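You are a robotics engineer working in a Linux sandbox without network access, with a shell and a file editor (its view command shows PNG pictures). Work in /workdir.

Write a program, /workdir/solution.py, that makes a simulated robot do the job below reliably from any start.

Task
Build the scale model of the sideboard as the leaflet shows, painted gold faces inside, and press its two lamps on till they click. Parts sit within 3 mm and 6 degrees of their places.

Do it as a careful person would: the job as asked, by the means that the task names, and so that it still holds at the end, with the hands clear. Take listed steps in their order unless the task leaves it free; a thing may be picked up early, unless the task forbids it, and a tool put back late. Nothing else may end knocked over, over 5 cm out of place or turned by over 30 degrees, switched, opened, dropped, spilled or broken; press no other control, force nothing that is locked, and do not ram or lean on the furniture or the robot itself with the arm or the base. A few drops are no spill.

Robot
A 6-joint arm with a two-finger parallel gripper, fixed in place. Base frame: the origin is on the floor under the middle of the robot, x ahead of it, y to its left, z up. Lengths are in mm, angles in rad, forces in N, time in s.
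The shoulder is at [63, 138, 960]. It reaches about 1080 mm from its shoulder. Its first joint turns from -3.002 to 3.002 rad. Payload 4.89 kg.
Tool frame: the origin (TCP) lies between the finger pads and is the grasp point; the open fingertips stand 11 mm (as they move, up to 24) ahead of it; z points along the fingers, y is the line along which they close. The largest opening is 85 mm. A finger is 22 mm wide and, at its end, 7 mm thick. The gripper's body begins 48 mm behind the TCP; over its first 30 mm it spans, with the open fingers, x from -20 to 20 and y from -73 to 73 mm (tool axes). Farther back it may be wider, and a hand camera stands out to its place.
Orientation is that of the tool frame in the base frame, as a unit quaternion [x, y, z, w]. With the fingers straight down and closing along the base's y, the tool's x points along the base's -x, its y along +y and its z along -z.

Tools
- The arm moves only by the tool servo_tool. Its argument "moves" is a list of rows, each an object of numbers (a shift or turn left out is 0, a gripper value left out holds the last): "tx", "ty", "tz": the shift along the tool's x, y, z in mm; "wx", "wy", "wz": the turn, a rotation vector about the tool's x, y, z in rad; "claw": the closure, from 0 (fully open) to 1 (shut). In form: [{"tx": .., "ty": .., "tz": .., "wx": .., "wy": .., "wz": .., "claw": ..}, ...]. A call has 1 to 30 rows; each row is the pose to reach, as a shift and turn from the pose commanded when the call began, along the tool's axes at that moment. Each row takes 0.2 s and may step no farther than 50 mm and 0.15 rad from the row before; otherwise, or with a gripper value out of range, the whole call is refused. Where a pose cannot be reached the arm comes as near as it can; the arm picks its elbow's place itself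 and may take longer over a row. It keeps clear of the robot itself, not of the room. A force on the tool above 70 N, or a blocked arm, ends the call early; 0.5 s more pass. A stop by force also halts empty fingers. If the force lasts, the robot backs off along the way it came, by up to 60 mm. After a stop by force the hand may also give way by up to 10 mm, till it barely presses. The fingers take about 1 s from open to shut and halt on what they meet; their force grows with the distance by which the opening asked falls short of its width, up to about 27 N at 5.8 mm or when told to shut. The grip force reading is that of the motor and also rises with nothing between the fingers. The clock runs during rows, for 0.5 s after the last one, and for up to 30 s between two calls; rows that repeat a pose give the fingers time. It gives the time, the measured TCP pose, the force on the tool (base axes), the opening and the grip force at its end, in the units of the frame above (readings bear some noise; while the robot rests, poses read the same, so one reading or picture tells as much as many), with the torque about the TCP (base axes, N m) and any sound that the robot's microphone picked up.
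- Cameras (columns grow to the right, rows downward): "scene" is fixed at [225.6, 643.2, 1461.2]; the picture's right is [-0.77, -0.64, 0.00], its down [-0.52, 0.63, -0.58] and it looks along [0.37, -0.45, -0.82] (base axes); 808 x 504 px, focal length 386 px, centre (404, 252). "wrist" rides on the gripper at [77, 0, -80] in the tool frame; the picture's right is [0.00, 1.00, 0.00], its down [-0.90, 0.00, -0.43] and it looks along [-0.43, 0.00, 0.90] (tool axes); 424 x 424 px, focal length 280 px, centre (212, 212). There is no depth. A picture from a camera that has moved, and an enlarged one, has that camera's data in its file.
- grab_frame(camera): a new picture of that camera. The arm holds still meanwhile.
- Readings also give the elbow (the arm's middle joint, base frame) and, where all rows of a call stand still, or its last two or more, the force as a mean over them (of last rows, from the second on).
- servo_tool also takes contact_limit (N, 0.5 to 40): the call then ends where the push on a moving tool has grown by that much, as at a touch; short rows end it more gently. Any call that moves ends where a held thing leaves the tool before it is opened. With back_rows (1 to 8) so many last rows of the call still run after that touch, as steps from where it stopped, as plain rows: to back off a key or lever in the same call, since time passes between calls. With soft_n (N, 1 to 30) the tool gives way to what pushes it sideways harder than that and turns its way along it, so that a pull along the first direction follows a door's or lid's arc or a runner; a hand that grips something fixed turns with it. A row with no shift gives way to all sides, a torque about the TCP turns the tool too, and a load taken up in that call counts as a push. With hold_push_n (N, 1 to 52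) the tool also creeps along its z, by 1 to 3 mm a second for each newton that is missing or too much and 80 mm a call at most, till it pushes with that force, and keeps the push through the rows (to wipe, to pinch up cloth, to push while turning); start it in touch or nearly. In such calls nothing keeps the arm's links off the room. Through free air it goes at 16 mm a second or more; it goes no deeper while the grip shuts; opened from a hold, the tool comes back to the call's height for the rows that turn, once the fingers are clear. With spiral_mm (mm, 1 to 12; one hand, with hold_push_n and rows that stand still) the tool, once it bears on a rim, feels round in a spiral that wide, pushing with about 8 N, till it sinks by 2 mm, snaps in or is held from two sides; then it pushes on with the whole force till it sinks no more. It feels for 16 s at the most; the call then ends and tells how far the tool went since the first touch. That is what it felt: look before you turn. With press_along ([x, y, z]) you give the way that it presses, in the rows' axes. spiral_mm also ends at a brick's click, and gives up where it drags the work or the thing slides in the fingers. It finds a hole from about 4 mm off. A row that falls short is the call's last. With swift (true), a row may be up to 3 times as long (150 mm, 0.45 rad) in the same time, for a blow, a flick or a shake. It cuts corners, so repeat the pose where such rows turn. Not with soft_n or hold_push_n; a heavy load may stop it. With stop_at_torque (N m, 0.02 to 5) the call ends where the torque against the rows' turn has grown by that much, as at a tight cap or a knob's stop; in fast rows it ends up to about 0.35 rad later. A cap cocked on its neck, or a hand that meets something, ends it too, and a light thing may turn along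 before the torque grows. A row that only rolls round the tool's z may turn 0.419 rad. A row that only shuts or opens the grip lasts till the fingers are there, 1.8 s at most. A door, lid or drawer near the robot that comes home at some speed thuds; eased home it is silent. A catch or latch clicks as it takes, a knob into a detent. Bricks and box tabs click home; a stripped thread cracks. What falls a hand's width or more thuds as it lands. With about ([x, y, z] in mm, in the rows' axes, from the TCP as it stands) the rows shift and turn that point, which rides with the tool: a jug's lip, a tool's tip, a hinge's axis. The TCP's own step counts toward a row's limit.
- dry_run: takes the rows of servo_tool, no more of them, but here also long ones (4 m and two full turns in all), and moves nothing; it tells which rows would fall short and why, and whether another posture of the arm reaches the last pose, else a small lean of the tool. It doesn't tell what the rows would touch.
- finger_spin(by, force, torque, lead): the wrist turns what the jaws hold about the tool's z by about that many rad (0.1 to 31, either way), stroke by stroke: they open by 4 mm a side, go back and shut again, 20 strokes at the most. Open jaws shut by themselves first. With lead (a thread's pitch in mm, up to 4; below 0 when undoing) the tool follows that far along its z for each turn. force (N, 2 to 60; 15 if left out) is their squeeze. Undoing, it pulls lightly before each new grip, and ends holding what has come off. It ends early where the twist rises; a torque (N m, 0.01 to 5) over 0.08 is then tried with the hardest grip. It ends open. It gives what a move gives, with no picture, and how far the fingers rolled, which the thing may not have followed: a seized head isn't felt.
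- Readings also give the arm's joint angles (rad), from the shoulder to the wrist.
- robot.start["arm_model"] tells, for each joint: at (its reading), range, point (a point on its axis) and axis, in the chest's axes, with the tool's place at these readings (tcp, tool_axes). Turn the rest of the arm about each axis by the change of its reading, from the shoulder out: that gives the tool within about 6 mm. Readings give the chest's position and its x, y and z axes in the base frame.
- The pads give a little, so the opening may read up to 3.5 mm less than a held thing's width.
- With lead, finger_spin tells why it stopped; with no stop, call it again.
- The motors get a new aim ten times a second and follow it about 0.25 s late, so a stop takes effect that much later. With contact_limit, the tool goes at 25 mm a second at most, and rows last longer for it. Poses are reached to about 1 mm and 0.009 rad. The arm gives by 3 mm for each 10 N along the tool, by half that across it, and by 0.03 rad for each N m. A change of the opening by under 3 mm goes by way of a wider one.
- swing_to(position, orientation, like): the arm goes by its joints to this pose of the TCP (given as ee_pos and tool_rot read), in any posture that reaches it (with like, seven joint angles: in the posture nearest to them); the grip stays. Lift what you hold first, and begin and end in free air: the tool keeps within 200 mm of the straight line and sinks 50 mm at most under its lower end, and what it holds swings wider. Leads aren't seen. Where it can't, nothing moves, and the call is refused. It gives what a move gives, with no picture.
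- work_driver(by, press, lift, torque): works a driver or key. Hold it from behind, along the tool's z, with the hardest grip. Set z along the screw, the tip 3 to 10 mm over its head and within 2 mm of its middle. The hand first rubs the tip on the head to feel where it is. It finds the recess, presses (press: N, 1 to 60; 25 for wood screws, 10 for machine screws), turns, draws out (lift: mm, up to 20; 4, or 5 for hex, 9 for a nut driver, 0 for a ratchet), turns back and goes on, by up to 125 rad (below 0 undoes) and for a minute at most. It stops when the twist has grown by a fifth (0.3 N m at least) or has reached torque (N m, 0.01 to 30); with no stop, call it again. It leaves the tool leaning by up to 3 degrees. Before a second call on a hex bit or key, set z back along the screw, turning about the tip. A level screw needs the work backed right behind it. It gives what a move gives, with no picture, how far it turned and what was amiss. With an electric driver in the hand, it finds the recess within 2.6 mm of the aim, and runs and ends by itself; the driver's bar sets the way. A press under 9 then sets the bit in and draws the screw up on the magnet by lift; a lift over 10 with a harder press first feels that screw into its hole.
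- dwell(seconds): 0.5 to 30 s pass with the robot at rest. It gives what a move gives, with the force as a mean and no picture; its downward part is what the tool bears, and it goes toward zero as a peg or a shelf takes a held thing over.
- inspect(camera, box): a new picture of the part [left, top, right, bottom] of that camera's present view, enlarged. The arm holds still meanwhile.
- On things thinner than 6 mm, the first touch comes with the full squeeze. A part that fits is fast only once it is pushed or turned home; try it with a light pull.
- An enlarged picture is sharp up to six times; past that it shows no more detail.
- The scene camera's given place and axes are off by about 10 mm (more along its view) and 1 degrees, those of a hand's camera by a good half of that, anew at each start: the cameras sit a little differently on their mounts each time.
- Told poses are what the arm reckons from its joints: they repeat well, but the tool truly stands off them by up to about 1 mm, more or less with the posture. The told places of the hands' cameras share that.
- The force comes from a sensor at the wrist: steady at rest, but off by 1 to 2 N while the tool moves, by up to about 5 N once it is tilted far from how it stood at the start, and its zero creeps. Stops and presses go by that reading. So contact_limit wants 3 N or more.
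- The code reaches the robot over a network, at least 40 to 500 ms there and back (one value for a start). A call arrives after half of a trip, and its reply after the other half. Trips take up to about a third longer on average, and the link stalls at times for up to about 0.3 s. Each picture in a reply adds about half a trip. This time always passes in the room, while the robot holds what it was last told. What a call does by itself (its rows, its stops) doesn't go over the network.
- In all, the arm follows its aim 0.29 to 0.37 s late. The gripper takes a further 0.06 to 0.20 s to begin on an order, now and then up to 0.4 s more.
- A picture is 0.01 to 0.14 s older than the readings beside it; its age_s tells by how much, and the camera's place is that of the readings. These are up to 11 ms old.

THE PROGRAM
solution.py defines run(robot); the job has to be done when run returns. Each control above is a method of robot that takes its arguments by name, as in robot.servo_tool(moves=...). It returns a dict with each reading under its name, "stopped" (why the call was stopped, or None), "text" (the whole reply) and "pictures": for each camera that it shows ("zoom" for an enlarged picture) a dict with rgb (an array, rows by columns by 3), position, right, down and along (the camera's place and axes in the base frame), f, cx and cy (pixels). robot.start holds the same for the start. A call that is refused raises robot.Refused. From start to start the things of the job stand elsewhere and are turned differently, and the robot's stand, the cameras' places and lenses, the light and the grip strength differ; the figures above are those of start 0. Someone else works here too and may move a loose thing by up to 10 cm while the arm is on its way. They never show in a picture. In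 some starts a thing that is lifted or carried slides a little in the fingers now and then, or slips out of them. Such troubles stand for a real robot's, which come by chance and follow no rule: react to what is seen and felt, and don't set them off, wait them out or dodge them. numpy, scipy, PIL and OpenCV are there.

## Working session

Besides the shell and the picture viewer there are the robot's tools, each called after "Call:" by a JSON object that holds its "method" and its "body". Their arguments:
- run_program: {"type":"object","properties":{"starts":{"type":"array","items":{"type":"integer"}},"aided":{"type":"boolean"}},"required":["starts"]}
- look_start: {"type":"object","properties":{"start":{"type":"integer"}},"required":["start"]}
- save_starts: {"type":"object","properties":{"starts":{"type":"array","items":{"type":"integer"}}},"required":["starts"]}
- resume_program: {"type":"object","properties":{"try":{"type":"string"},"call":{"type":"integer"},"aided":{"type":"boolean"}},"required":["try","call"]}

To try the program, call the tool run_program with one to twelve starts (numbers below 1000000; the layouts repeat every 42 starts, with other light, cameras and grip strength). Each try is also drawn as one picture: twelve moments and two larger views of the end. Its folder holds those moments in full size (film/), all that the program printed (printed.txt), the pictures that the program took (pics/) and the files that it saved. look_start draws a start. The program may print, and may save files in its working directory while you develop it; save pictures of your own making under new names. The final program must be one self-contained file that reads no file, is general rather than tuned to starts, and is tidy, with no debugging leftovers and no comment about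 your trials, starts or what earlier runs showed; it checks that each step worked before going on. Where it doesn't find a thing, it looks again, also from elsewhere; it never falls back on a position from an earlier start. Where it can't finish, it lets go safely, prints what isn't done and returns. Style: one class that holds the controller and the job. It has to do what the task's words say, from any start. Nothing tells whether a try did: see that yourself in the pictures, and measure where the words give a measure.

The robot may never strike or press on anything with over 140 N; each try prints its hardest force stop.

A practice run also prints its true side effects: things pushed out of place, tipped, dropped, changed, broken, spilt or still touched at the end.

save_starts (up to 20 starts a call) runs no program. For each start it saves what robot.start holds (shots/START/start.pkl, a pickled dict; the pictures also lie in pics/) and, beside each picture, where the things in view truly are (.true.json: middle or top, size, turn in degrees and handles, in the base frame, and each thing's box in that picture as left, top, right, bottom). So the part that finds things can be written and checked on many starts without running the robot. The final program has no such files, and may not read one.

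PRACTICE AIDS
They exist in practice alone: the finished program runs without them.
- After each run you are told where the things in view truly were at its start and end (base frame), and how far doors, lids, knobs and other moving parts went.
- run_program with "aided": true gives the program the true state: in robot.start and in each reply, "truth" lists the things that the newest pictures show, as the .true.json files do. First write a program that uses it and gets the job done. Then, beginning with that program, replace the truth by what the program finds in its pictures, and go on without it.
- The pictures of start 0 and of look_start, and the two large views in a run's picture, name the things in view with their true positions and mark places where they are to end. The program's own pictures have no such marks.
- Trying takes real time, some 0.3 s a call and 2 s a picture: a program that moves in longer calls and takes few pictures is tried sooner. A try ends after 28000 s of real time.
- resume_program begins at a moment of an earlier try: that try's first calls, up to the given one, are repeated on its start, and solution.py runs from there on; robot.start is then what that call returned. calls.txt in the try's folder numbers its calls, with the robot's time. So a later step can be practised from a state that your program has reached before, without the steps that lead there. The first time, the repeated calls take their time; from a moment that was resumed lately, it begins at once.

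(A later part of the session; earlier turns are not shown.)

Call:
{"method": "run_program", "body": {"starts": [14,15,17,18,19,55], "aided": true}}

```text
start 14: the program ran to its end; ended at 803 s after 406 calls; force stops 0; side effects: none; picture: runs/025_start14/film.png
truly, at the start (base frame, mm): model end panel middle [896.0, 348.0, 782.0], turned 45.0 degrees; model end panel middle [985.0, 260.0, 782.0], turned -135.0 degrees; model divider middle [1026.0, 222.0, 747.0], turned 144.0 degrees; model shelf middle [824.0, 245.0, 757.0], turned 46.0 degrees; model shelf middle [884.0, 184.0, 757.0], turned 45.0 degrees; long model panel middle [767.0, 541.0, 782.0], turned -45.0 degrees; left-hand model door middle [505.0, 660.0, 782.0], turned -45.0 degrees; left-hand model door middle [515.0, 763.0, 782.0], turned -45.0 degrees; right-hand model door middle [434.0, 731.0, 782.0], turned -45.0 degrees; right-hand model door middle [583.0, 696.0, 782.0], turned -45.0 degrees; model top middle [580.0, 353.0, 751.0], turned 128.0 degrees; model lamp middle [337.0, 769.0, 784.0], turned 139.0 degrees; model lamp middle [368.0, 524.0, 784.0], turned 52.0 degrees; model base middle [675.0, 449.0, 766.0], turned -45.0 degrees
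truly, at the end (base frame, mm): model end panel middle [762.0, 362.0, 818.0], turned 45.0 degrees; left-hand model door middle [587.0, 497.0, 818.0], turned -45.0 degrees; left-hand model door middle [678.0, 406.0, 818.0], turned -45.0 degrees; right-hand model door middle [723.0, 361.0, 818.0], turned -45.0 degrees; right-hand model door middle [632.0, 452.0, 818.0], turned -45.0 degrees; model top middle [675.0, 449.0, 856.0], turned -45.0 degrees; model lamp middle [610.0, 514.0, 904.0], turned 122.0 degrees; model lamp middle [740.0, 384.0, 904.0], turned 160.0 degrees; model base middle [675.0, 449.0, 766.0], turned -45.0 degrees
 drag #44
 study v113 top False 0.35 [ 37.6 -141.7 12. -6.8 2.9] true-est [-37.7 1.4 -2.1] tilt 0/3
The sideboard is built.
JUDGE 0.0 0.1 0.1 0.9 1.5 0.7 0.2 0.4 0.4 0.2 0.5 0.1 0.1
t 802.8 cpu 133 calls 406 pics 145

start 15: the program ran to its end; ended at 1729 s after 729 calls; force stops 0; side effects: model top on the floor; model lamp on the floor; picture: runs/025_start15/film.png
truly, at the start (base frame, mm): model end panel middle [755.0, 348.0, 782.0], turned 45.0 degrees; model end panel middle [843.0, 260.0, 782.0], turned -135.0 degrees; model divider middle [696.0, 90.0, 748.0], turned 90.0 degrees; model shelf middle [680.0, 238.0, 757.0], turned 47.0 degrees; model shelf middle [740.0, 179.0, 757.0], turned 48.0 degrees; long model panel middle [626.0, 541.0, 782.0], turned -45.0 degrees; left-hand model door middle [363.0, 660.0, 782.0], turned -45.0 degrees; left-hand model door middle [374.0, 763.0, 782.0], turned -45.0 degrees; right-hand model door middle [293.0, 731.0, 782.0], turned -45.0 degrees; right-hand model door middle [441.0, 696.0, 782.0], turned -45.0 degrees; model top middle [379.0,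 447.0, 751.0], turned -49.0 degrees; model lamp middle [467.0, 864.0, 784.0], turned -153.0 degrees; model lamp middle [188.0, 585.0, 784.0], turned 95.0 degrees
truly, at the end (base frame, mm): model end panel middle [446.0, 535.0, 818.0], turned -135.0 degrees; model end panel middle [619.0, 361.0, 818.0], turned 45.0 degrees; model divider middle [532.0, 448.0, 818.0], turned -135.0 degrees; model shelf middle [489.0, 494.0, 820.0], turned 135.0 degrees; model shelf middle [578.0, 405.0, 820.0], turned 135.0 degrees; long model panel middle [552.0, 468.0, 818.0], turned -45.0 degrees; left-hand model door middle [445.0, 496.0, 818.0], turned -45.0 degrees; left-hand model door middle [535.0, 406.0, 818.0], turned -45.0 degrees; right-hand model door middle [580.0, 360.0, 818.0], turned -45.0 degrees; right-hand model door middle [490.0, 451.0, 818.0], turned -45.0 degrees; model top middle [318.0, -37.0, 11.0], turned 35.0 degrees; model lamp middle [467.0, 864.0, 784.0], turned -153.0 degrees; model lamp middle [243.0, -90.0, 58.0], turned -36.0 degrees; model base middle [533.0, 448.0, 766.0], turned -45.0 degrees
 seated lamp v124 False [0.67, 0.59] [3.6 4. 0.4] true-est [0.5 1.7 -4.1] tilt 0/0 t 761.7
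 home lamp #373 False [-0.1 2.8 8.8 -0.1 -0.2 -0.1]
 home lamp #384 False [-0.7 -2. 8.9 -0.5 -0.3 0.1]
 home lamp #395 False [-2.5 0.7 8.6 -0.3 0.4 0.1]
 home lamp #406 False [-1.8 -4.2 8.2 -1.2 1.3 0.1]
the lamp does not go in
 home lamp #421 False [-4.6 -1.9 6.7 -3.2 4.6 0.1]
 home lamp #432 False [0.8 2. 8.9 0.2 -0. 0.2]
 home lamp #443 False [-1.4 0.3 8.8 0.2 -0. 0.1]
 home lamp #454 False [-0.6 -1.8 8.7 -0.7 0.2 -0.5]
the lamp does not go in
something is in the way of the lamp
 find_model #468
 home lamp #477 False [-0.6 -0.7 9. -0.3 -0.2 -0.3]
 home lamp #488 False [-1.1 0.3 8.9 0. -0.1 0.2]
 home lamp #498 False [-2.1 -0.6 9. 0.2 -0.1 -0.5]
 home lamp #509 False [3.2 -1.7 8.7 -0. -0.2 0.4]
the lamp does not go in
something is in the way of the lamp
 home lamp #528 False [-0.4 0.5 8.8 -0.1 -0.1 -0.1]
 home lamp #539 False [-1.4 -0.7 8.8 -0.2 -0.2 -0.2]
 home lamp #550 False [-0.4 1.1 8.7 0.2 -0. -0.3]
 home lamp #561 False [-4.7 -7.4 5.5 -4.2 4.9 0.3]
the lamp does not go in
something is in the way of the lamp
 find_model #575
 find_model #583
 home lamp #589 False [-0.4 0.4 8.9 -0. -0.4 -0.3]
 home lamp #600 False [1.7 2.7 8.9 -0.2 -0.3 -0.2]
 home lamp #611 False [-2.9 1.7 8.9 0.2 0.1 0.3]
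 home lamp #622 False [-5.1 -6.6 5.6 -4.3 4.4 0.5]
the lamp does not go in
something is in the way of the lamp
 home lamp #637 False [-0. -0.7 8.7 0.2 -0.3 -0.]
 home lamp #648 False [-0.1 2.1 8.8 0.1 -0.3 0.1]
 home lamp #659 False [-1.8 0.5 7.8 -1.5 1.6 0.3]
 home lamp #670 False [-5.1 -6.9 5.3 -4. 4.5 -0.]
the lamp does not go in
something is in the way of the lamp
 home lamp #687 False [-0.3 0.6 8. -1.1 1. -0.4]
 home lamp #698 False [-0.8 -0.4 8.6 -0.6 0.6 -0.]
 home lamp #709 False [-3.5 -1.3 7.6 -1.2 1.6 -0.1]
 home lamp #718 False [0.1 -1.3 8.9 0.3 -0.1 0.1]
the lamp does not go in
something is in the way of the lamp
Stopped: the lamp could not be put in its place. Not done: lamp, lamp
 set_down #727
JUDGE 1.0 0.1 0.9 1.8 1.6 0.7 0.2 1.0 0.4 1.0 997.3 512.8 370.9
t 1728.8 cpu 163 calls 729 pics 265

start 17: the program ran to its end; ended at 746 s after 300 calls; force stops 0; side effects: none; picture: runs/025_start17/film.png
truly, at the start (base frame, mm): model end panel middle [861.0, 242.0, 782.0], turned 45.0 degrees; model end panel middle [949.0, 154.0, 782.0], turned -135.0 degrees; model divider middle [879.0, -13.0, 747.0], turned 32.0 degrees; model shelf middle [790.0, 145.0, 757.0], turned 44.0 degrees; model shelf middle [845.0, 79.0, 757.0], turned 50.0 degrees; long model panel middle [732.0, 435.0, 782.0], turned -45.0 degrees; left-hand model door middle [470.0, 554.0, 782.0], turned -45.0 degrees; left-hand model door middle [480.0, 657.0, 782.0], turned -45.0 degrees; right-hand model door middle [399.0, 625.0, 782.0], turned -45.0 degrees; right-hand model door middle [547.0, 590.0, 782.0], turned -45.0 degrees; model top middle [551.0, 273.0, 751.0], turned -40.0 degrees; model lamp middle [588.0, 692.0, 784.0], turned 71.0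 degrees; model lamp middle [406.0, 428.0, 784.0], turned -92.0 degrees
truly, at the end (base frame, mm): model end panel middle [553.0, 430.0, 818.0], turned -134.0 degrees; model end panel middle [857.0, 239.0, 787.0], turned 45.0 degrees; model divider middle [640.0, 343.0, 818.0], turned -135.0 degrees; model shelf middle [789.0, 145.0, 757.0], turned 44.0 degrees; model shelf middle [845.0, 79.0, 757.0], turned 50.0 degrees; long model panel middle [732.0, 435.0, 782.0], turned -45.0 degrees; left-hand model door middle [470.0, 554.0, 782.0], turned -45.0 degrees; left-hand model door middle [480.0, 657.0, 782.0], turned -45.0 degrees; right-hand model door middle [399.0, 625.0, 782.0], turned -45.0 degrees; right-hand model door middle [547.0, 590.0, 782.0], turned -45.0 degrees; model top middle [551.0, 273.0, 751.0], turned -40.0 degrees; model lamp middle [588.0, 692.0, 784.0], turned 71.0 degrees; model lamp middle [406.0, 428.0, 784.0], turned -92.0 degrees; model base middle [640.0, 343.0, 766.0], turned -45.0 degrees
 LOST #93 end panel w5 at [185. 89. 113.]
 study v41 end panel True 0.64 [179.1 63.3 5.7 178.1 85.9] true-est [-0.5 -0.7 0.6] tilt 86/86
 drag #112
 drag #123
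 drag #134
 study v47 end panel False 0.31 [179.8 -105. 8.6 3.9 90.4] true-est [0.9 0.3 -2.4] tilt 90/90
 LOST #162 end panel w49.0 at [177. -50. 40.]
 study v62 end panel True 0.67 [176.8 -58.5 13.3 -174.6 96.5] true-est [-0.7 -0.8 0.3] tilt 97/97
 LOST #186 end panel w49.0 at [-65. -129. 85.]
 study v71 end panel True 0.73 [ 15.8 -163.2 11.9 -113.1 99.] true-est [0.4 -0.5 1.1] tilt 98/99
something is in the way of the end panel
something is in the way of the end panel
something is in the way of the end panel
something is in the way of the end panel
something is in the way of the end panel
something is in the way of the end panel
something is in the way of the end panel
something is in the way of the end panel
something is in the way of the end panel
something is in the way of the end panel
something is in the way of the end panel
something is in the way of the end panel
something is in the way of the end panel
Stopped: the end panel could not be put in its place. Not done: end panel, shelf, shelf, back panel, left door, left door, right door, right door, top
 set_down #298
JUDGE 0.0 0.1 134.8 316.4 196.5 108.8 185.9 309.0 252.1 365.4 154.1 355.5 208.2
t 745.5 cpu 270 calls 300 pics 103

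start 18: the program ran to its end; ended at 871 s after 387 calls; force stops 0; side effects: none; picture: runs/025_start18/film.png
truly, at the start (base frame, mm): model end panel middle [826.0, 419.0, 782.0], turned 45.0 degrees; model end panel middle [914.0, 331.0, 782.0], turned -135.0 degrees; model divider middle [725.0, 653.0, 747.0], turned -123.0 degrees; model shelf middle [750.0, 318.0, 757.0], turned 45.0 degrees; model shelf middle [813.0, 255.0, 757.0], turned 45.0 degrees; long model panel middle [697.0, 612.0, 782.0], turned -45.0 degrees; left-hand model door middle [434.0, 731.0, 782.0], turned -45.0 degrees; left-hand model door middle [445.0, 834.0, 782.0], turned -45.0 degrees; right-hand model door middle [363.0, 802.0, 782.0], turned -45.0 degrees; right-hand model door middle [512.0, 766.0, 782.0], turned -45.0 degrees; model top middle [539.0, 401.0, 751.0], turned -33.0 degrees; model lamp middle [396.0, 581.0, 784.0], turned -90.0 degrees; model lamp middle [377.0, 896.0, 784.0], turned -101.0 degrees
truly, at the end (base frame, mm): left-hand model door middle [516.0, 566.0, 818.0], turned -45.0 degrees; left-hand model door middle [607.0, 476.0, 818.0], turned -45.0 degrees; right-hand model door middle [653.0, 431.0, 818.0], turned -45.0 degrees; right-hand model door middle [562.0, 521.0, 818.0], turned -45.0 degrees; model top middle [604.0, 519.0, 856.0], turned -45.0 degrees; model lamp middle [669.0, 454.0, 904.0], turned -90.0 degrees; model lamp middle [539.0, 584.0, 904.0], turned -128.0 degrees; model base middle [604.0, 519.0, 766.0], turned -45.0 degrees
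 drag #46
The sideboard is built.
JUDGE 1.0 0.1 0.1 0.9 0.9 0.9 1.0 0.4 1.0 1.0 0.5 0.1 0.1
t 870.1 cpu 124 calls 387 pics 136

start 19: the program ran to its end; ended at 1280 s after 505 calls; force stops 0; side effects: none; picture: runs/025_start19/film.png
truly, at the start (base frame, mm): model end panel middle [790.0, 313.0, 782.0], turned 45.0 degrees; model end panel middle [879.0, 224.0, 782.0], turned -135.0 degrees; model divider middle [810.0, 415.0, 747.0], turned -161.0 degrees; model shelf middle [714.0, 212.0, 757.0], turned 45.0 degrees; model shelf middle [778.0, 140.0, 757.0], turned 44.0 degrees; long model panel middle [661.0, 506.0, 782.0], turned -45.0 degrees; left-hand model door middle [399.0, 625.0, 782.0], turned -45.0 degrees; left-hand model door middle [409.0, 728.0, 782.0], turned -45.0 degrees; right-hand model door middle [328.0, 696.0, 782.0], turned -45.0 degrees; right-hand model door middle [477.0, 660.0, 782.0], turned -45.0 degrees; model top middle [419.0, 367.0, 751.0], turned 115.0 degrees; model lamp middle [269.0, 529.0, 784.0], turned -74.0 degrees; model lamp middle [332.0, 622.0, 784.0], turned 29.0 degrees; model base middle [569.0, 414.0, 766.0], turned -45.0 degrees
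truly, at the end (base frame, mm): model end panel middle [495.0, 513.0, 818.0], turned -138.0 degrees; model end panel middle [659.0, 330.0, 818.0], turned 42.0 degrees; model divider middle [577.0, 422.0, 818.0], turned -138.0 degrees; model shelf middle [569.0, 202.0, 742.0], turned 113.0 degrees; model shelf middle [778.0, 140.0, 757.0], turned 44.0 degrees; long model panel middle [661.0, 506.0, 782.0], turned -45.0 degrees; left-hand model door middle [399.0, 625.0, 782.0], turned -45.0 degrees; left-hand model door middle [409.0, 728.0, 782.0], turned -45.0 degrees; right-hand model door middle [328.0, 696.0, 782.0], turned -45.0 degrees; right-hand model door middle [477.0, 660.0, 782.0], turned -45.0 degrees; model top middle [440.0, 320.0, 751.0], turned 115.0 degrees; model lamp middle [269.0, 529.0, 784.0], turned -74.0 degrees; model lamp middle [332.0, 622.0, 784.0], turned 29.0 degrees; model base middle [577.0, 422.0, 766.0], turned -48.0 degrees
 seated shelf v56 False [0.79, 0.78] [1.2 2.3 0.8] true-est [1.2 0.9 -2.8] tilt 0/1 t 341.9
 LOST #185 shelf w45 at [-62. -1. 77.]
 study v70 shelf False 0.22 [-63.4 -2.6 88.2 179.8 89.8] true-est [0.8 0.7 -1.] tilt 90/90
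 study v76 shelf False 0.23 [-63.5 -2.6 88.2 -0.2 89.6] true-est [-0.7 -0.7 -1.] tilt 90/90
 study v82 shelf True 0.55 [-65.5 -6.5 70.7 1.1 5.1] true-est [-0. 5.5 15.9] tilt 90/5
the fingers missed the shelf
the fingers missed the shelf
the fingers missed the shelf
the fingers missed the shelf
 drag #294
the shelf is no longer where it was
the shelf is no longer where it was
the fingers missed the shelf
the fingers missed the shelf
 drag #353
the fingers missed the shelf
 study v120 shelf False 0.34 [-73.1 -2.5 59.5 -3.3 13.9] true-est [19.7 -94. -31.7] tilt 166/14
 drag #393
 drag #405
 drag #418
 drag #431
 drag #442
 drag #453
 drag #464
 drag #475
 drag #488
 drag #501
Stopped: the shelf could not be put in its place. Not done: shelf, shelf, back panel, left door, left door, right door, right door, top, lamp, lamp
JUDGE 0.0 0.4 0.7 280.0 196.8 98.3 180.2 305.9 242.8 360.3 200.2 424.7 255.7
t 1280.2 cpu 299 calls 505 pics 145

start 55: the program ran to its end; ended at 750 s after 376 calls; force stops 0; side effects: none; picture: runs/025_start55/film.png
truly, at the start (base frame, mm): model end panel middle [826.0, 348.0, 782.0], turned 45.0 degrees; model end panel middle [914.0, 260.0, 782.0], turned -135.0 degrees; model divider middle [723.0, 301.0, 751.0], turned -33.0 degrees; model shelf middle [750.0, 247.0, 757.0], turned 45.0 degrees; model shelf middle [812.0, 182.0, 757.0], turned 44.0 degrees; long model panel middle [697.0, 541.0, 782.0], turned -45.0 degrees; left-hand model door middle [434.0, 660.0, 782.0], turned -45.0 degrees; left-hand model door middle [445.0, 763.0, 782.0], turned -45.0 degrees; right-hand model door middle [363.0, 731.0, 782.0], turned -45.0 degrees; right-hand model door middle [512.0, 696.0, 782.0], turned -45.0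 degrees; model top middle [524.0, 327.0, 751.0], turned 144.0 degrees; model lamp middle [417.0, 494.0, 784.0], turned 56.0 degrees; model lamp middle [603.0, 711.0, 784.0], turned -125.0 degrees
truly, at the end (base frame, mm): model end panel middle [518.0, 536.0, 818.0], turned -135.0 degrees; long model panel middle [624.0, 469.0, 818.0], turned -45.0 degrees; left-hand model door middle [516.0, 497.0, 818.0], turned -45.0 degrees; left-hand model door middle [607.0, 406.0, 818.0], turned -45.0 degrees; right-hand model door middle [653.0, 361.0, 818.0], turned -45.0 degrees; right-hand model door middle [562.0, 452.0, 818.0], turned -45.0 degrees; model top middle [605.0, 449.0, 856.0], turned -45.0 degrees; model lamp middle [669.0, 384.0, 904.0], turned 37.0 degrees; model lamp middle [540.0, 515.0, 904.0], turned -125.0 degrees; model base middle [605.0, 449.0, 766.0], turned -45.0 degrees
The sideboard is built.
JUDGE 0.0 0.1 0.9 0.9 1.5 0.7 0.8 0.7 0.4 0.2 0.5 1.1 0.9
t 749.2 cpu 94 calls 376 pics 135
```

```bash
cd /workdir; ls; ls dev src; wc -l src/*.py
```

```text
dev
pics
runs
shots
solution.py
src
start0
dev:
build.py
ctl.py
e1.py
e2.py
e3.py
e4.py
e5.py
e6.py
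e7.py
ed.py
h_collect.py
h_dbg.py
h_drop.py
h_res.py
m1.py
m2.py
m3.py
m4.py
meas.py
mkres.py
mont.py
off.py
prog.py
replay.py
scores.py
t1.py
t10.py
t11.py
t12.py
t2.py
t3.py
t4.py
t5.py
t6.py
t7.py
t8.py
t9.py
t9b.py
truth.py
viz.py
x1.py

src:
a_model.py
b_arm.py
c_eyes.py
d_fit.py
e_survey.py
f_find.py
g_plan.py
h_hands.py
i_job.py
  304 src/a_model.py
  251 src/b_arm.py
  194 src/c_eyes.py
  159 src/d_fit.py
  167 src/e_survey.py
  141 src/f_find.py
  100 src/g_plan.py
  201 src/h_hands.py
  119 src/i_job.py
 1636 total
```

```bash
cd /workdir; cat src/a_model.py src/i_job.py
```

```text
"""Builds the scale model of the sideboard from its kit, in the leaflet's order.

Poses are 4 x 4 matrices in the robot's base frame; lengths are in mm. Every thing is a
few boxes. The same boxes serve to find it in the pictures and to keep the hand clear of it.
"""
import contextlib
import functools
import itertools
from types import SimpleNamespace

import cv2
import numpy as np
from scipy.ndimage import gaussian_filter1d
from scipy.optimize import least_squares
from scipy.spatial.transform import Rotation

X, Y, Z = np.eye(3)


def unit(v):
    return v / np.linalg.norm(v, axis=-1, keepdims=True)


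def shift(x=0.0, y=0.0, z=0.0):
    pose = np.eye(4)
    pose[:3, 3] = x, y, z
    return pose


def turn(axis, degrees):
    pose = np.eye(4)
    pose[:3, :3] = Rotation.from_rotvec(np.radians(degrees) * axis).as_matrix()
    return pose


def frame(origin, x, z):
    """The pose with this origin and z axis whose x axis is nearest to x."""
    z = unit(z)
    x = unit(x - z * (x @ z))
    return np.vstack([np.column_stack([x, np.cross(z, x), z, origin]), [0, 0, 0, 1]])


def from_twist(twist):
    """The pose of a shift (mm) and a rotation vector (rad)."""
    pose = shift(*twist[:3])
    pose[:3, :3] = Rotation.from_rotvec(twist[3:]).as_matrix()
    return pose


def to_twist(pose):
    return np.r_[pose[:3, 3], Rotation.from_matrix(pose[:3, :3]).as_rotvec()]


def inv(pose):
    return np.linalg.inv(pose)


def apply(pose, points):
    return np.asarray(points, float) @ pose[:3, :3].T + pose[:3, 3]


def box(xs, ys, zs, pose=np.eye(4)):
    """A box as (pose of its middle, half sizes). A single number stands for -n to n."""
    low, high = np.array([sorted((-s, s) if np.isscalar(s) else s) for s in (xs, ys, zs)], float).T
    return pose @ shift(*(low + high) / 2), (high - low) / 2


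def drum(radius, zs):
    """An upright cylinder made of boxes."""
    return [box(0.98 * radius, 0.26 * radius, zs, turn(Z, a)) for a in range(0, 180, 30)]


def panel(width, tab):
    """A panel standing on its shoulder, tab below, gold face to +y."""
    return [box(width / 2, 2.5, (0, PANEL_HEIGHT)), box(tab / 2, 2.5, (-TAB, 0))]


def polygon(corners):
    corners = np.array(corners, float)
    return list(zip(corners, np.roll(corners, -1, 0)))


def rectangle(x, y, half_x, half_y, z):
    return polygon([(x + i * half_x, y + j * half_y, z) for i, j in ((-1, -1), (1, -1), (1, 1), (-1, 1))])


def circle(radius, z, x=0.0, sides=36):
    return polygon([(x + radius * np.cos(a), radius * np.sin(a), z) for a in np.arange(sides) * 2 * np.pi / sides])


def corners_of(pose, half):
    return apply(pose, half * np.array(list(itertools.product((-1, 1), repeat=3))))


def edges_of(boxes):
    pairs = [(i, i + bit) for i in range(8) for bit in (1, 2, 4) if not i & bit]
    return [(corners[i], corners[j]) for corners in itertools.starmap(corners_of, boxes) for i, j in pairs]


# ---- the kit
BENCH_HEIGHT = 740.0
DECK, PANEL_HEIGHT, TAB, LEDGE, RACK = 52.0, 62.0, 10.0, 26.0, 16.0
END_X, SIDE_Y, PEG_X, DOOR_XS = 125.4, 27.4, 92.0, (-96.3, -32.1, 32.1, 96.3)
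LIP, PEG, SHADE, SHADE_TOP = 9.0, 7.0, 22.0, 88.0
DOORS = ("left door", "right door")
PANELS = ("divider", "end panel", "back panel") + DOORS
RACKS = ("door rack", "shelf board", "end rack", "back rack")
LEAFLET_LEAN = turn(X, -29.5)
SHAPES = {
    "base": [box(131.5, 33.5, (DECK - 12, DECK)), box(150, 55, (0, 15)), box(105, 25, (15, DECK - 12))],
    "divider": panel(49, 34) + [box(21, 7.5, (LEDGE - 5, LEDGE))],
    "end panel": panel(49, 34) + [box(21, (2.5, 7.5), (LEDGE - 5, LEDGE))],
    "back panel": panel(256, 200),
    "left door": panel(63, 48) + [box((16, 27), (-4.5, -2.5), (55, 58.7))],
    "right door": panel(63, 48) + [box((-27, -16), (-4.5, -2.5), (55, 58.7))],
    "shelf": [box(59.5, 22.5, (0, 5))],
    "top": [box(129, 30, (0, 5)), box(122, 24, (-LIP, 0))]
           + [box((x - 2.3, x + 2.3), 2.3, (5, 5 + PEG)) for x in (-PEG_X, PEG_X)],
    "lamp": drum(SHADE, (60, SHADE_TOP)) + drum(10, (0, 10)) + [box(4, 4, (10, 60))],
    "door rack": [box(105, 59.5, (0, RACK))],
    "end rack": [box(84.5, 35, (0, RACK))],
    "back rack": [box(134, 18, (0, RACK))],
    "shelf board": [box(89, 64.5, (0, 6)), box((-56, -34), 45, (6, 15)), box((34, 56), 45, (6, 15))],
    "leaflet": [box(210, (0, 2), (0, 303), LEAFLET_LEAN), box(210, (105, 185), (0, 180))],
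    "bench": [box(2000, 2000, (-100, 0))],
}
LINES = {kind: edges_of(boxes) for kind, boxes in SHAPES.items()} | {
    "base": rectangle(0, 0, 150, 55, 15) + rectangle(0, 0, 131.5, 33.5, DECK)
            + rectangle(-62.75, 0, 59.15, 23.6, DECK + 0.3) + rectangle(62.75, 0, 59.15, 23.6, DECK + 0.3),
    "shelf board": edges_of(SHAPES["shelf board"][:1]),
    "leaflet": polygon(apply(LEAFLET_LEAN, [(-210, 0, 0), (210, 0, 0), (210, 0, 303), (-210, 0, 303)])),
    "top": edges_of(SHAPES["top"][:2])
           + [line for x in (-PEG_X, PEG_X) for line in circle(1.25, 5 + PEG, x, 24) + circle(2.5, 5, x, 16)],
    "lamp": circle(SHADE, SHADE_TOP) + circle(SHADE, 60) + circle(10, 0),
}
# What each rack holds (None is an empty slot), and its slots' places and turns.
RACK_SLOTS = {"door rack": (2 * DOORS, [(33, -40, 0), (-65, -40, 0), (-33, 40, 0), (65, 40, 0)]),
              "end rack": (("end panel", "end panel", None), [(-62.5, 0, 90), (0, 0, 90), (62.5, 0, 90)]),
              "back rack": (("back panel",), [(0, 0, 0)])}


def spots(xs, ys, zs):
    return np.array(list(itertools.product(*(np.atleast_1d(s) for s in (xs, ys, zs)))), float)


def faces(width, outside):
    xs, zs = np.linspace(-0.35, 0.35, 5) * width, (8, 14, 34, 42, 48)
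    return [("gold", Y, spots(xs, 2.5, zs)), (outside, -Y, spots(xs, -2.5, zs))]


def lying(width, *paints):
    """How a panel shows from above when it lies on one face or the other."""
    return [(paint, width, PANEL_HEIGHT, 10, turn(X, side) @ shift(0, -np.sign(side) * 2.5, -PANEL_HEIGHT / 2))
            for paint, side in zip(paints, (90, -90))]


# The paints on each thing: which way each faces, and spots that show it.
PAINTS = {
    "divider": faces(49, "gold") + [("wood", side * Y, spots((-10, -5, 0, 5, 10), side * 2.5, (-4, -6))) for side in (1, -1)],
    "end panel": faces(49, "green"),
    "back panel": faces(256, "green"),
    "left door": faces(63, "green") + [("warm", -Y, spots((18, 20, 21.5, 23, 25), -4.5, 57))],
    "right door": faces(63, "green") + [("warm", -Y, spots((-18, -20, -21.5, -23, -25), -4.5, 57))],
    "shelf": [("gold", Z, spots(np.linspace(-50, 50, 7), (-15, 0, 15), 5))],
    "top": [("sheen", Z, spots(np.linspace(-120, 120, 9), (-20, 20), 5)),
            ("warm", -Z, spots(np.linspace(-110, 110, 9), (-15, 15), -LIP))],
    "lamp": [("cream", Z, spots((-12, 0, 12), (-12, 12), SHADE_TOP))]
            + [("shaded cream", side, SHADE * side + spots(0, 0, (66, 74, 82))) for side in (X, Y, -X, -Y)],
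}
# How each thing shows from above: a patch's paint, length, breadth and height, and the thing's pose from it.
PATCHES = {
    "base": [("warm on green", 244, 47, DECK, shift(z=-DECK))],
    "door rack": [("coloured", 210, 119, RACK, shift(z=-RACK))],
    "end rack": [("coloured", 169, 70, RACK, shift(z=-RACK))],
    "back rack": [("coloured", 268, 50, RACK, shift(0, -7, -RACK))],
    "shelf board": [("coloured", 178, 129, 6, shift(z=-6))],
    "shelf": [("gold", 119, 45, 20, shift(z=-5))],
    "top": [("sheen", 258, 60, LIP + 5, shift(z=-5))],
    "lamp": [("cream", 39, 39, SHADE_TOP, shift(z=-SHADE_TOP))],
    "divider": lying(49, "gold"),
    "end panel": lying(49, "gold", "sheen"),
    "back panel": lying(256, "gold", "sheen"),
    "left door": lying(63, "gold", "sheen"),
    "right door": lying(63, "gold", "sheen"),
}
# The leaflet's steps: each part and its place on the base, whose front is to -y.
STEPS = [("divider", shift(0, 0, DECK) @ turn(Z, 90))]
STEPS += [("end panel", shift(side * END_X, 0, DECK) @ turn(Z, side * 90)) for side in (-1, 1)]
STEPS += [("shelf", shift(side * END_X / 2, 0, DECK + LEDGE)) for side in (-1, 1)]
STEPS += [("back panel", shift(0, SIDE_Y, DECK) @ turn(Z, 180))]
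STEPS += [(kind, shift(x, -SIDE_Y, DECK)) for first, kind in enumerate(DOORS) for x in DOOR_XS[first::2]]
STEPS += [("top", shift(0, 0, DECK + PANEL_HEIGHT))]
STEPS += [("lamp", shift(x, 0, DECK + PANEL_HEIGHT + 5.5)) for x in (PEG_X, -PEG_X)]
# The way by which a part comes in, as poses from its place; the first is where the hand takes aim.
FROM_OUTSIDE = [shift(0, -8, TAB + 6), shift(0, -0.4, TAB + 6)]
ENTRIES = {"divider": [shift(z=TAB + 5)], "end panel": [shift(z=TAB + 5)], "back panel": FROM_OUTSIDE,
           "left door": FROM_OUTSIDE, "right door": FROM_OUTSIDE, "top": [shift(z=LIP + 5)], "lamp": [shift(z=PEG + 4)],
           "shelf": [shift(z=z) @ turn(Y, tilt) for z, tilt in ((60, 18), (23, 18), (16.5, 12), (10, 6), (4, 0))]}
# The turns about its upright axis that leave a part as it was.
SPINS = {"divider": (0, 180), "shelf": (0, 180), "top": (0, 180), "lamp": tuple(range(0, 360, 45))}
# How far (degrees) a panel is tipped from upright when it lies on one face or the other; a ledge props it up.
LYING_TILTS = {kind: (90, -90) for kind in PANELS} | {"divider": (98, -98), "end panel": (90, -98)}
# The back panel lying on the model with its top edge over the front, where a finger can get under it.
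PERCHES = [shift(0, 16, DECK + PANEL_HEIGHT + 2.5) @ turn(X, 90) @ turn(Z, spin) for spin in (0, 180)]
# How far off a rough guess of a part's pose may be: three shifts (mm) and three turns (degrees).
ANY_WAY = (10, 10, 9, 10, 7, 10)


@functools.cache
def outline(kind):
    """Points along the edges that pictures show of a thing, and the edges' directions there."""
    starts, ends = np.array(LINES[kind]).transpose(1, 0, 2)
    lengths = np.linalg.norm(ends - starts, axis=1)
    counts = np.maximum(np.ceil(lengths * 400 / lengths.sum()), np.clip(lengths // 1.6, 1, 3)).astype(int)
    index = np.repeat(np.arange(len(counts)), counts)
    along = np.concatenate([(np.arange(count) + 0.5) / count for count in counts])
    return starts[index] + along[:, None] * (ends - starts)[index], unit(ends - starts)[index]


# ---- the robot
SHOULDER = np.array([60.0, 0.0, 960.0])
UPPER_ARM, FOREARM, SIDE_OFFSET, WRIST_OFFSET, HAND_LENGTH = 425.0, 392.0, 127.0, 100.0, 242.0
JOINT_LOW = np.array([-2.8, -1.0, 0.3, -0.6, 0.68, -2.95])
JOINT_HIGH = np.array([2.8, 1.7, 2.65, 4.3, 2.46, 2.95])
OPEN, STAND_OFF = 85.3, 42.0
CAMERA_MOUNT = frame([77.0, 0.0, -79.5], Y, np.array([-0.4303, 0.0, 0.9027]))


def finger_tip(width):
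    """How far the fingertips stand ahead of the TCP at this opening."""
    return np.sqrt(57.5 ** 2 - (width / 2 - 5.7) ** 2) - 33.0


def hand_boxes(width):
    """The hand in the tool frame: first the two pads and their backs, then the rest."""
    h, tip = width / 2, finger_tip(width)
    pairs = [(11, (h, h + 7.5), (tip - 38, tip)),
             (7, (h + 7.5, h + 14), (tip - 42, tip - 6.5)),
             (13.5, (h, h + 33), (tip - 60, tip - 39)),
             (19.5, (min(h + 2, 10), max(h + 34, 58)), (-70, tip - 58)),
             (13.5, (10, 72), (-95, -62))]
    boxes = [box(x, (side * y[0], side * y[1]), z) for x, y, z in pairs for side in (-1, 1)]
    return boxes + [box(20, 43, (-105, -48)), box(36, 36, (-200, -100)), box((-56, -32), 14, (-124, -83)),
                    box((36, 72), 8, (-128, -104)), box((63, 104), 18, (-124, -78))]


@functools.cache
def holds(kind):
    """The ways to grip a part, the cheapest first.

    Each has the part's width there, the tool's pose in the part's frame while it holds the part and
    while it comes to it, and the opening that it comes with.
    """
    def hold(width, pose, cost):
        return SimpleNamespace(width=width, pose=pose, approach=pose, opening=width + 12, cost=cost)

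    def by_middle(width, point, across, lean):
        """The pads' middle is on the point."""
        pose = frame(point, np.cross(across, -Z), -Z) @ turn(Y, lean)
        return hold(width, pose @ shift(z=11 - finger_tip(width)), abs(lean) / 8)

    def by_corner(width, point, across, along, lean, inward, cost):
        """The fingertips reach inward as far as the point."""
        pose = frame(point, np.cross(across, along), along) @ turn(Y, lean)
        aside = -11 * np.sign(round(pose[:3, 0] @ inward, 6))
        return hold(width, pose @ shift(aside, 0, -finger_tip(width)), cost)

    ways, signs, pinch = [], (1, -1), (PANEL_HEIGHT - 11) * Z
    if kind == "back panel":
        ways += [by_middle(5, pinch - side * 30 * X, side * Y, lean) for side in signs for lean in (27, 20)]
        for side, skew in itertools.product(signs, (35, -35)):
            scoop = by_middle(5, pinch, side * Y, 0)
            scoop.approach = shift(z=52) @ turn(X, skew) @ shift(z=-52) @ scoop.pose
            scoop.opening, scoop.cost = 34, 12
            ways.append(scoop)
    elif kind in PANELS:
        ways += [by_middle(5, pinch, side * Y, lean) for side in signs for lean in (0, 9, -9, 18, -18, 27, -27)]
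        for side, way, lean, height, past in itertools.product(
                signs, signs, (38, 44, 50, 57, 65, 78, 90, 105, 120, 140), (36, 48, 24), (2.5, 0.8, -0.8)):
            inward, cost = side * way * Y, 6 + abs(height - 36) / 10 - 0.7 * past
            ways.append(by_corner(2 * SHAPES[kind][0][1][0], (2.5 + past) * inward + height * Z, side * X, -Z,
                                  way * lean, inward, cost))
    if kind in PANELS:
        for side, face, lean, (tilt, past) in itertools.product(
                signs, signs, (0, 15, -15, 35, -35, 55, -55), ((0, 5), (0, 2), (0, -0.8), (8, 3.5))):
            point = (2.5 + past) * face * Y + (PANEL_HEIGHT - TAB) / 2 * Z
            across, inward = apply(turn(X, face * tilt), [side * Z, face * Y])
            cost = 7 + abs(lean) / 15 - past / 2 + tilt / 3
            ways.append(by_corner(PANEL_HEIGHT + TAB, point, across, inward, lean, inward, cost))
    if kind == "shelf":
        ways += [by_corner(45, [x, 0, -past], side * Y, -Z, lean, -Z, abs(lean) / 8 + abs(x) / 10 - 1.5 * past)
                 for side in signs for lean in (0, 12, -12, 22, -22) for x in (0, 20, -20) for past in (6.5, 3, -0.8)]
    if kind == "top":
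        ways += [by_corner(60, [-side * x, 0, -past], side * Y, -Z, 0, -Z, abs(x - 32) / 16 - 1.5 * past)
                 for side in signs for x in (32, 0, 60) for past in (5, -0.8)]
    if kind == "lamp":
        ways += [by_middle(2 * SHADE, (SHADE_TOP - 14) * Z, apply(turn(Z, spin), Y), lean)
                 for spin in range(0, 360, 15) for lean in (0, 12, -12, 25, -25, 45, -45, 60, -60)]
    return sorted(ways, key=lambda way: way.cost)


class Trouble(Exception):
    """A step did not work out."""

    # ------------------------------------------------------------------ the job

    def misfit(self, part, seat):
        """How far a part is from its seat: sideways and upward in mm, and turned in degrees."""
        offset = inv(self.base.pose @ seat) @ part.pose
        turns = [np.linalg.norm(to_twist(turn(Z, spin) @ offset)[3:]) for spin in SPINS.get(part.kind, (0,))]
        angle = np.arccos(min(offset[2, 2], 1)) if part.kind == "lamp" else min(turns)
        middle = apply(offset, SHAPES[part.kind][0][0][:3, 3]) - SHAPES[part.kind][0][0][:3, 3]
        return np.linalg.norm(middle[:2]), middle[2], np.degrees(angle)

    def sits(self, step):
        aside, up, angle = self.misfit(step.part, step.seat)
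        return aside < (2.6 if step.kind in PANELS else 3.6) and -4 < up < 2 and angle < 4.5

    def check(self, step):
        """Looks at a part on the model; tells whether it sits in its place, the right way round."""
        part = step.part
        heading = apply(turn(Z, 55 * (part.kind in ("divider", "end panel"))), self.base.pose[:3, 1])
        self.go_to_see(self.middle(part), 170 + SHAPES[part.kind][0][1][0], heading, 42, part)
        view = self.shoot(self.around(part, 25))
        if not self.follow_base(view):
            self.find_model()
            return False
        part.pose = self.base.pose @ step.seat
        score = self.fit([part], [view], (1.5, 1.5, 8, 3, 3, 2), tries=3200)
        return score > (0.6 if part.kind == "shelf" else 0.45) and self.sits(step) and (part.kind != "end panel" or self.likeness(part, [view]) > 0.2)

    def tick_off(self, step):
        """Counts a step as done, unless it is a lamp that has neither clicked nor been pressed hard."""
        step.done = step.kind != "lamp" or self.clicks > step.clicks or step.presses >= 2
        step.part.sure = True
        if step.done:
            self.built.append(step.part)

    def review(self, *kinds):
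        """Looks again at the parts of these kinds on the model, and reopens the steps of those out of place."""
        for step in self.steps:
            if step.done and step.kind in kinds and not self.check(step):
                self.built[:] = [thing for thing in self.built if thing is not step.part]
                step.done = step.part.sure = False

    def advance(self, step):
        """Does the next thing that a step needs."""
        if step.part is None:
            loose = [part for part in self.of_kind(step.kind) if all(part is not other.part for other in self.steps)]
            step.part = min(loose, key=lambda part: np.linalg.norm((part.pose - self.base.pose @ step.seat)[:3, 3]))
            step.clicks = self.clicks
        part = step.part
        if not self.held and not part.sure:
            fell = part.lost
            self.locate(part)
            if self.sits(step):
                self.tick_off(step)
            if fell and step.kind not in ("shelf", "top", "lamp") and self.misfit(part, step.seat)[0] < 200:
                self.review("shelf")
            return
        aside, up, angle = self.misfit(part, step.seat)
        if not self.held and aside < 4 and up < 8 and angle < 6 and step.presses < (2 if step.kind == "lamp" else up > 2):
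            step.presses += 1
            return self.press(part)
        move = self.plan(part, step.seat, direct=not self.held or step.failures % 2 == 1)
        if move is None:
            return self.set_down() if self.held else self.drag(part, step.seat)
        hold, target = move
        if not self.held:
            self.take(part, hold)
        self.put(part, target)
        if target[0] is self.built and self.check(step):
            self.tick_off(step)

    def set_down(self):
        """Lowers the held part onto the nearest free spot of the bench, however it is held, and lets go."""
        part, bench = self.held, self.bench.pose[2, 3]
        boxes, cloud = self.boxes_of(self.others(part, self.bench)), self.loaded_cloud(self.hold.opening)
        lowest = apply(self.tool, cloud[0])[:, 2].min()
        tools = [shift(*(spot - self.middle(part))[:2], bench + 25 - lowest) @ self.tool for spot in self.bare_spots]
        for tool in sorted(tools, key=lambda tool: np.linalg.norm((tool - self.tool)[:3, 3])):
            if self.reach_margin(tool) > 0 and self.clearance(tool, cloud, boxes) > 35:
                self.travel(tool)
                break
        self.feel(shift(z=bench - apply(self.tool, cloud[0])[:, 2].min()) @ self.tool, 5)
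        self.let_go(self.hold)
        part.lost = True

    def build(self):
        """Works through the leaflet; a step that goes wrong is taken up from how things then are."""
        while step := next((step for step in self.steps if not step.done), None):
            step.tries += 1
            if step.tries > 45 or step.failures > 12:
                raise Trouble(f"the {step.kind} could not be put in its place")
            try:
                self.advance(step)
            except Trouble as trouble:
                print(f"{trouble}; trying again")
                step.failures += 1
                with contextlib.suppress(Trouble):
                    self.feel(shift(z=30) @ self.tool, 15)

    def withdraw(self):
        """Puts down what the hand still holds and takes the hand well clear."""
        with contextlib.suppress(Trouble):
            if self.held:
                self.set_down()
        with contextlib.suppress(Trouble):
            if self.base:
                self.go_to_see(apply(self.base.pose, [0, -60, 0]), 420, tilt=20, floor=300)

    def run(self):
        try:
            self.survey()
            self.build()
            print("The sideboard is built.")
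        except Trouble as trouble:
            print(f"Stopped: {trouble}. Not done:", ", ".join(step.kind for step in self.steps if not step.done))
        self.withdraw()


def run(robot):
    SideboardBuilder(robot).run()
```

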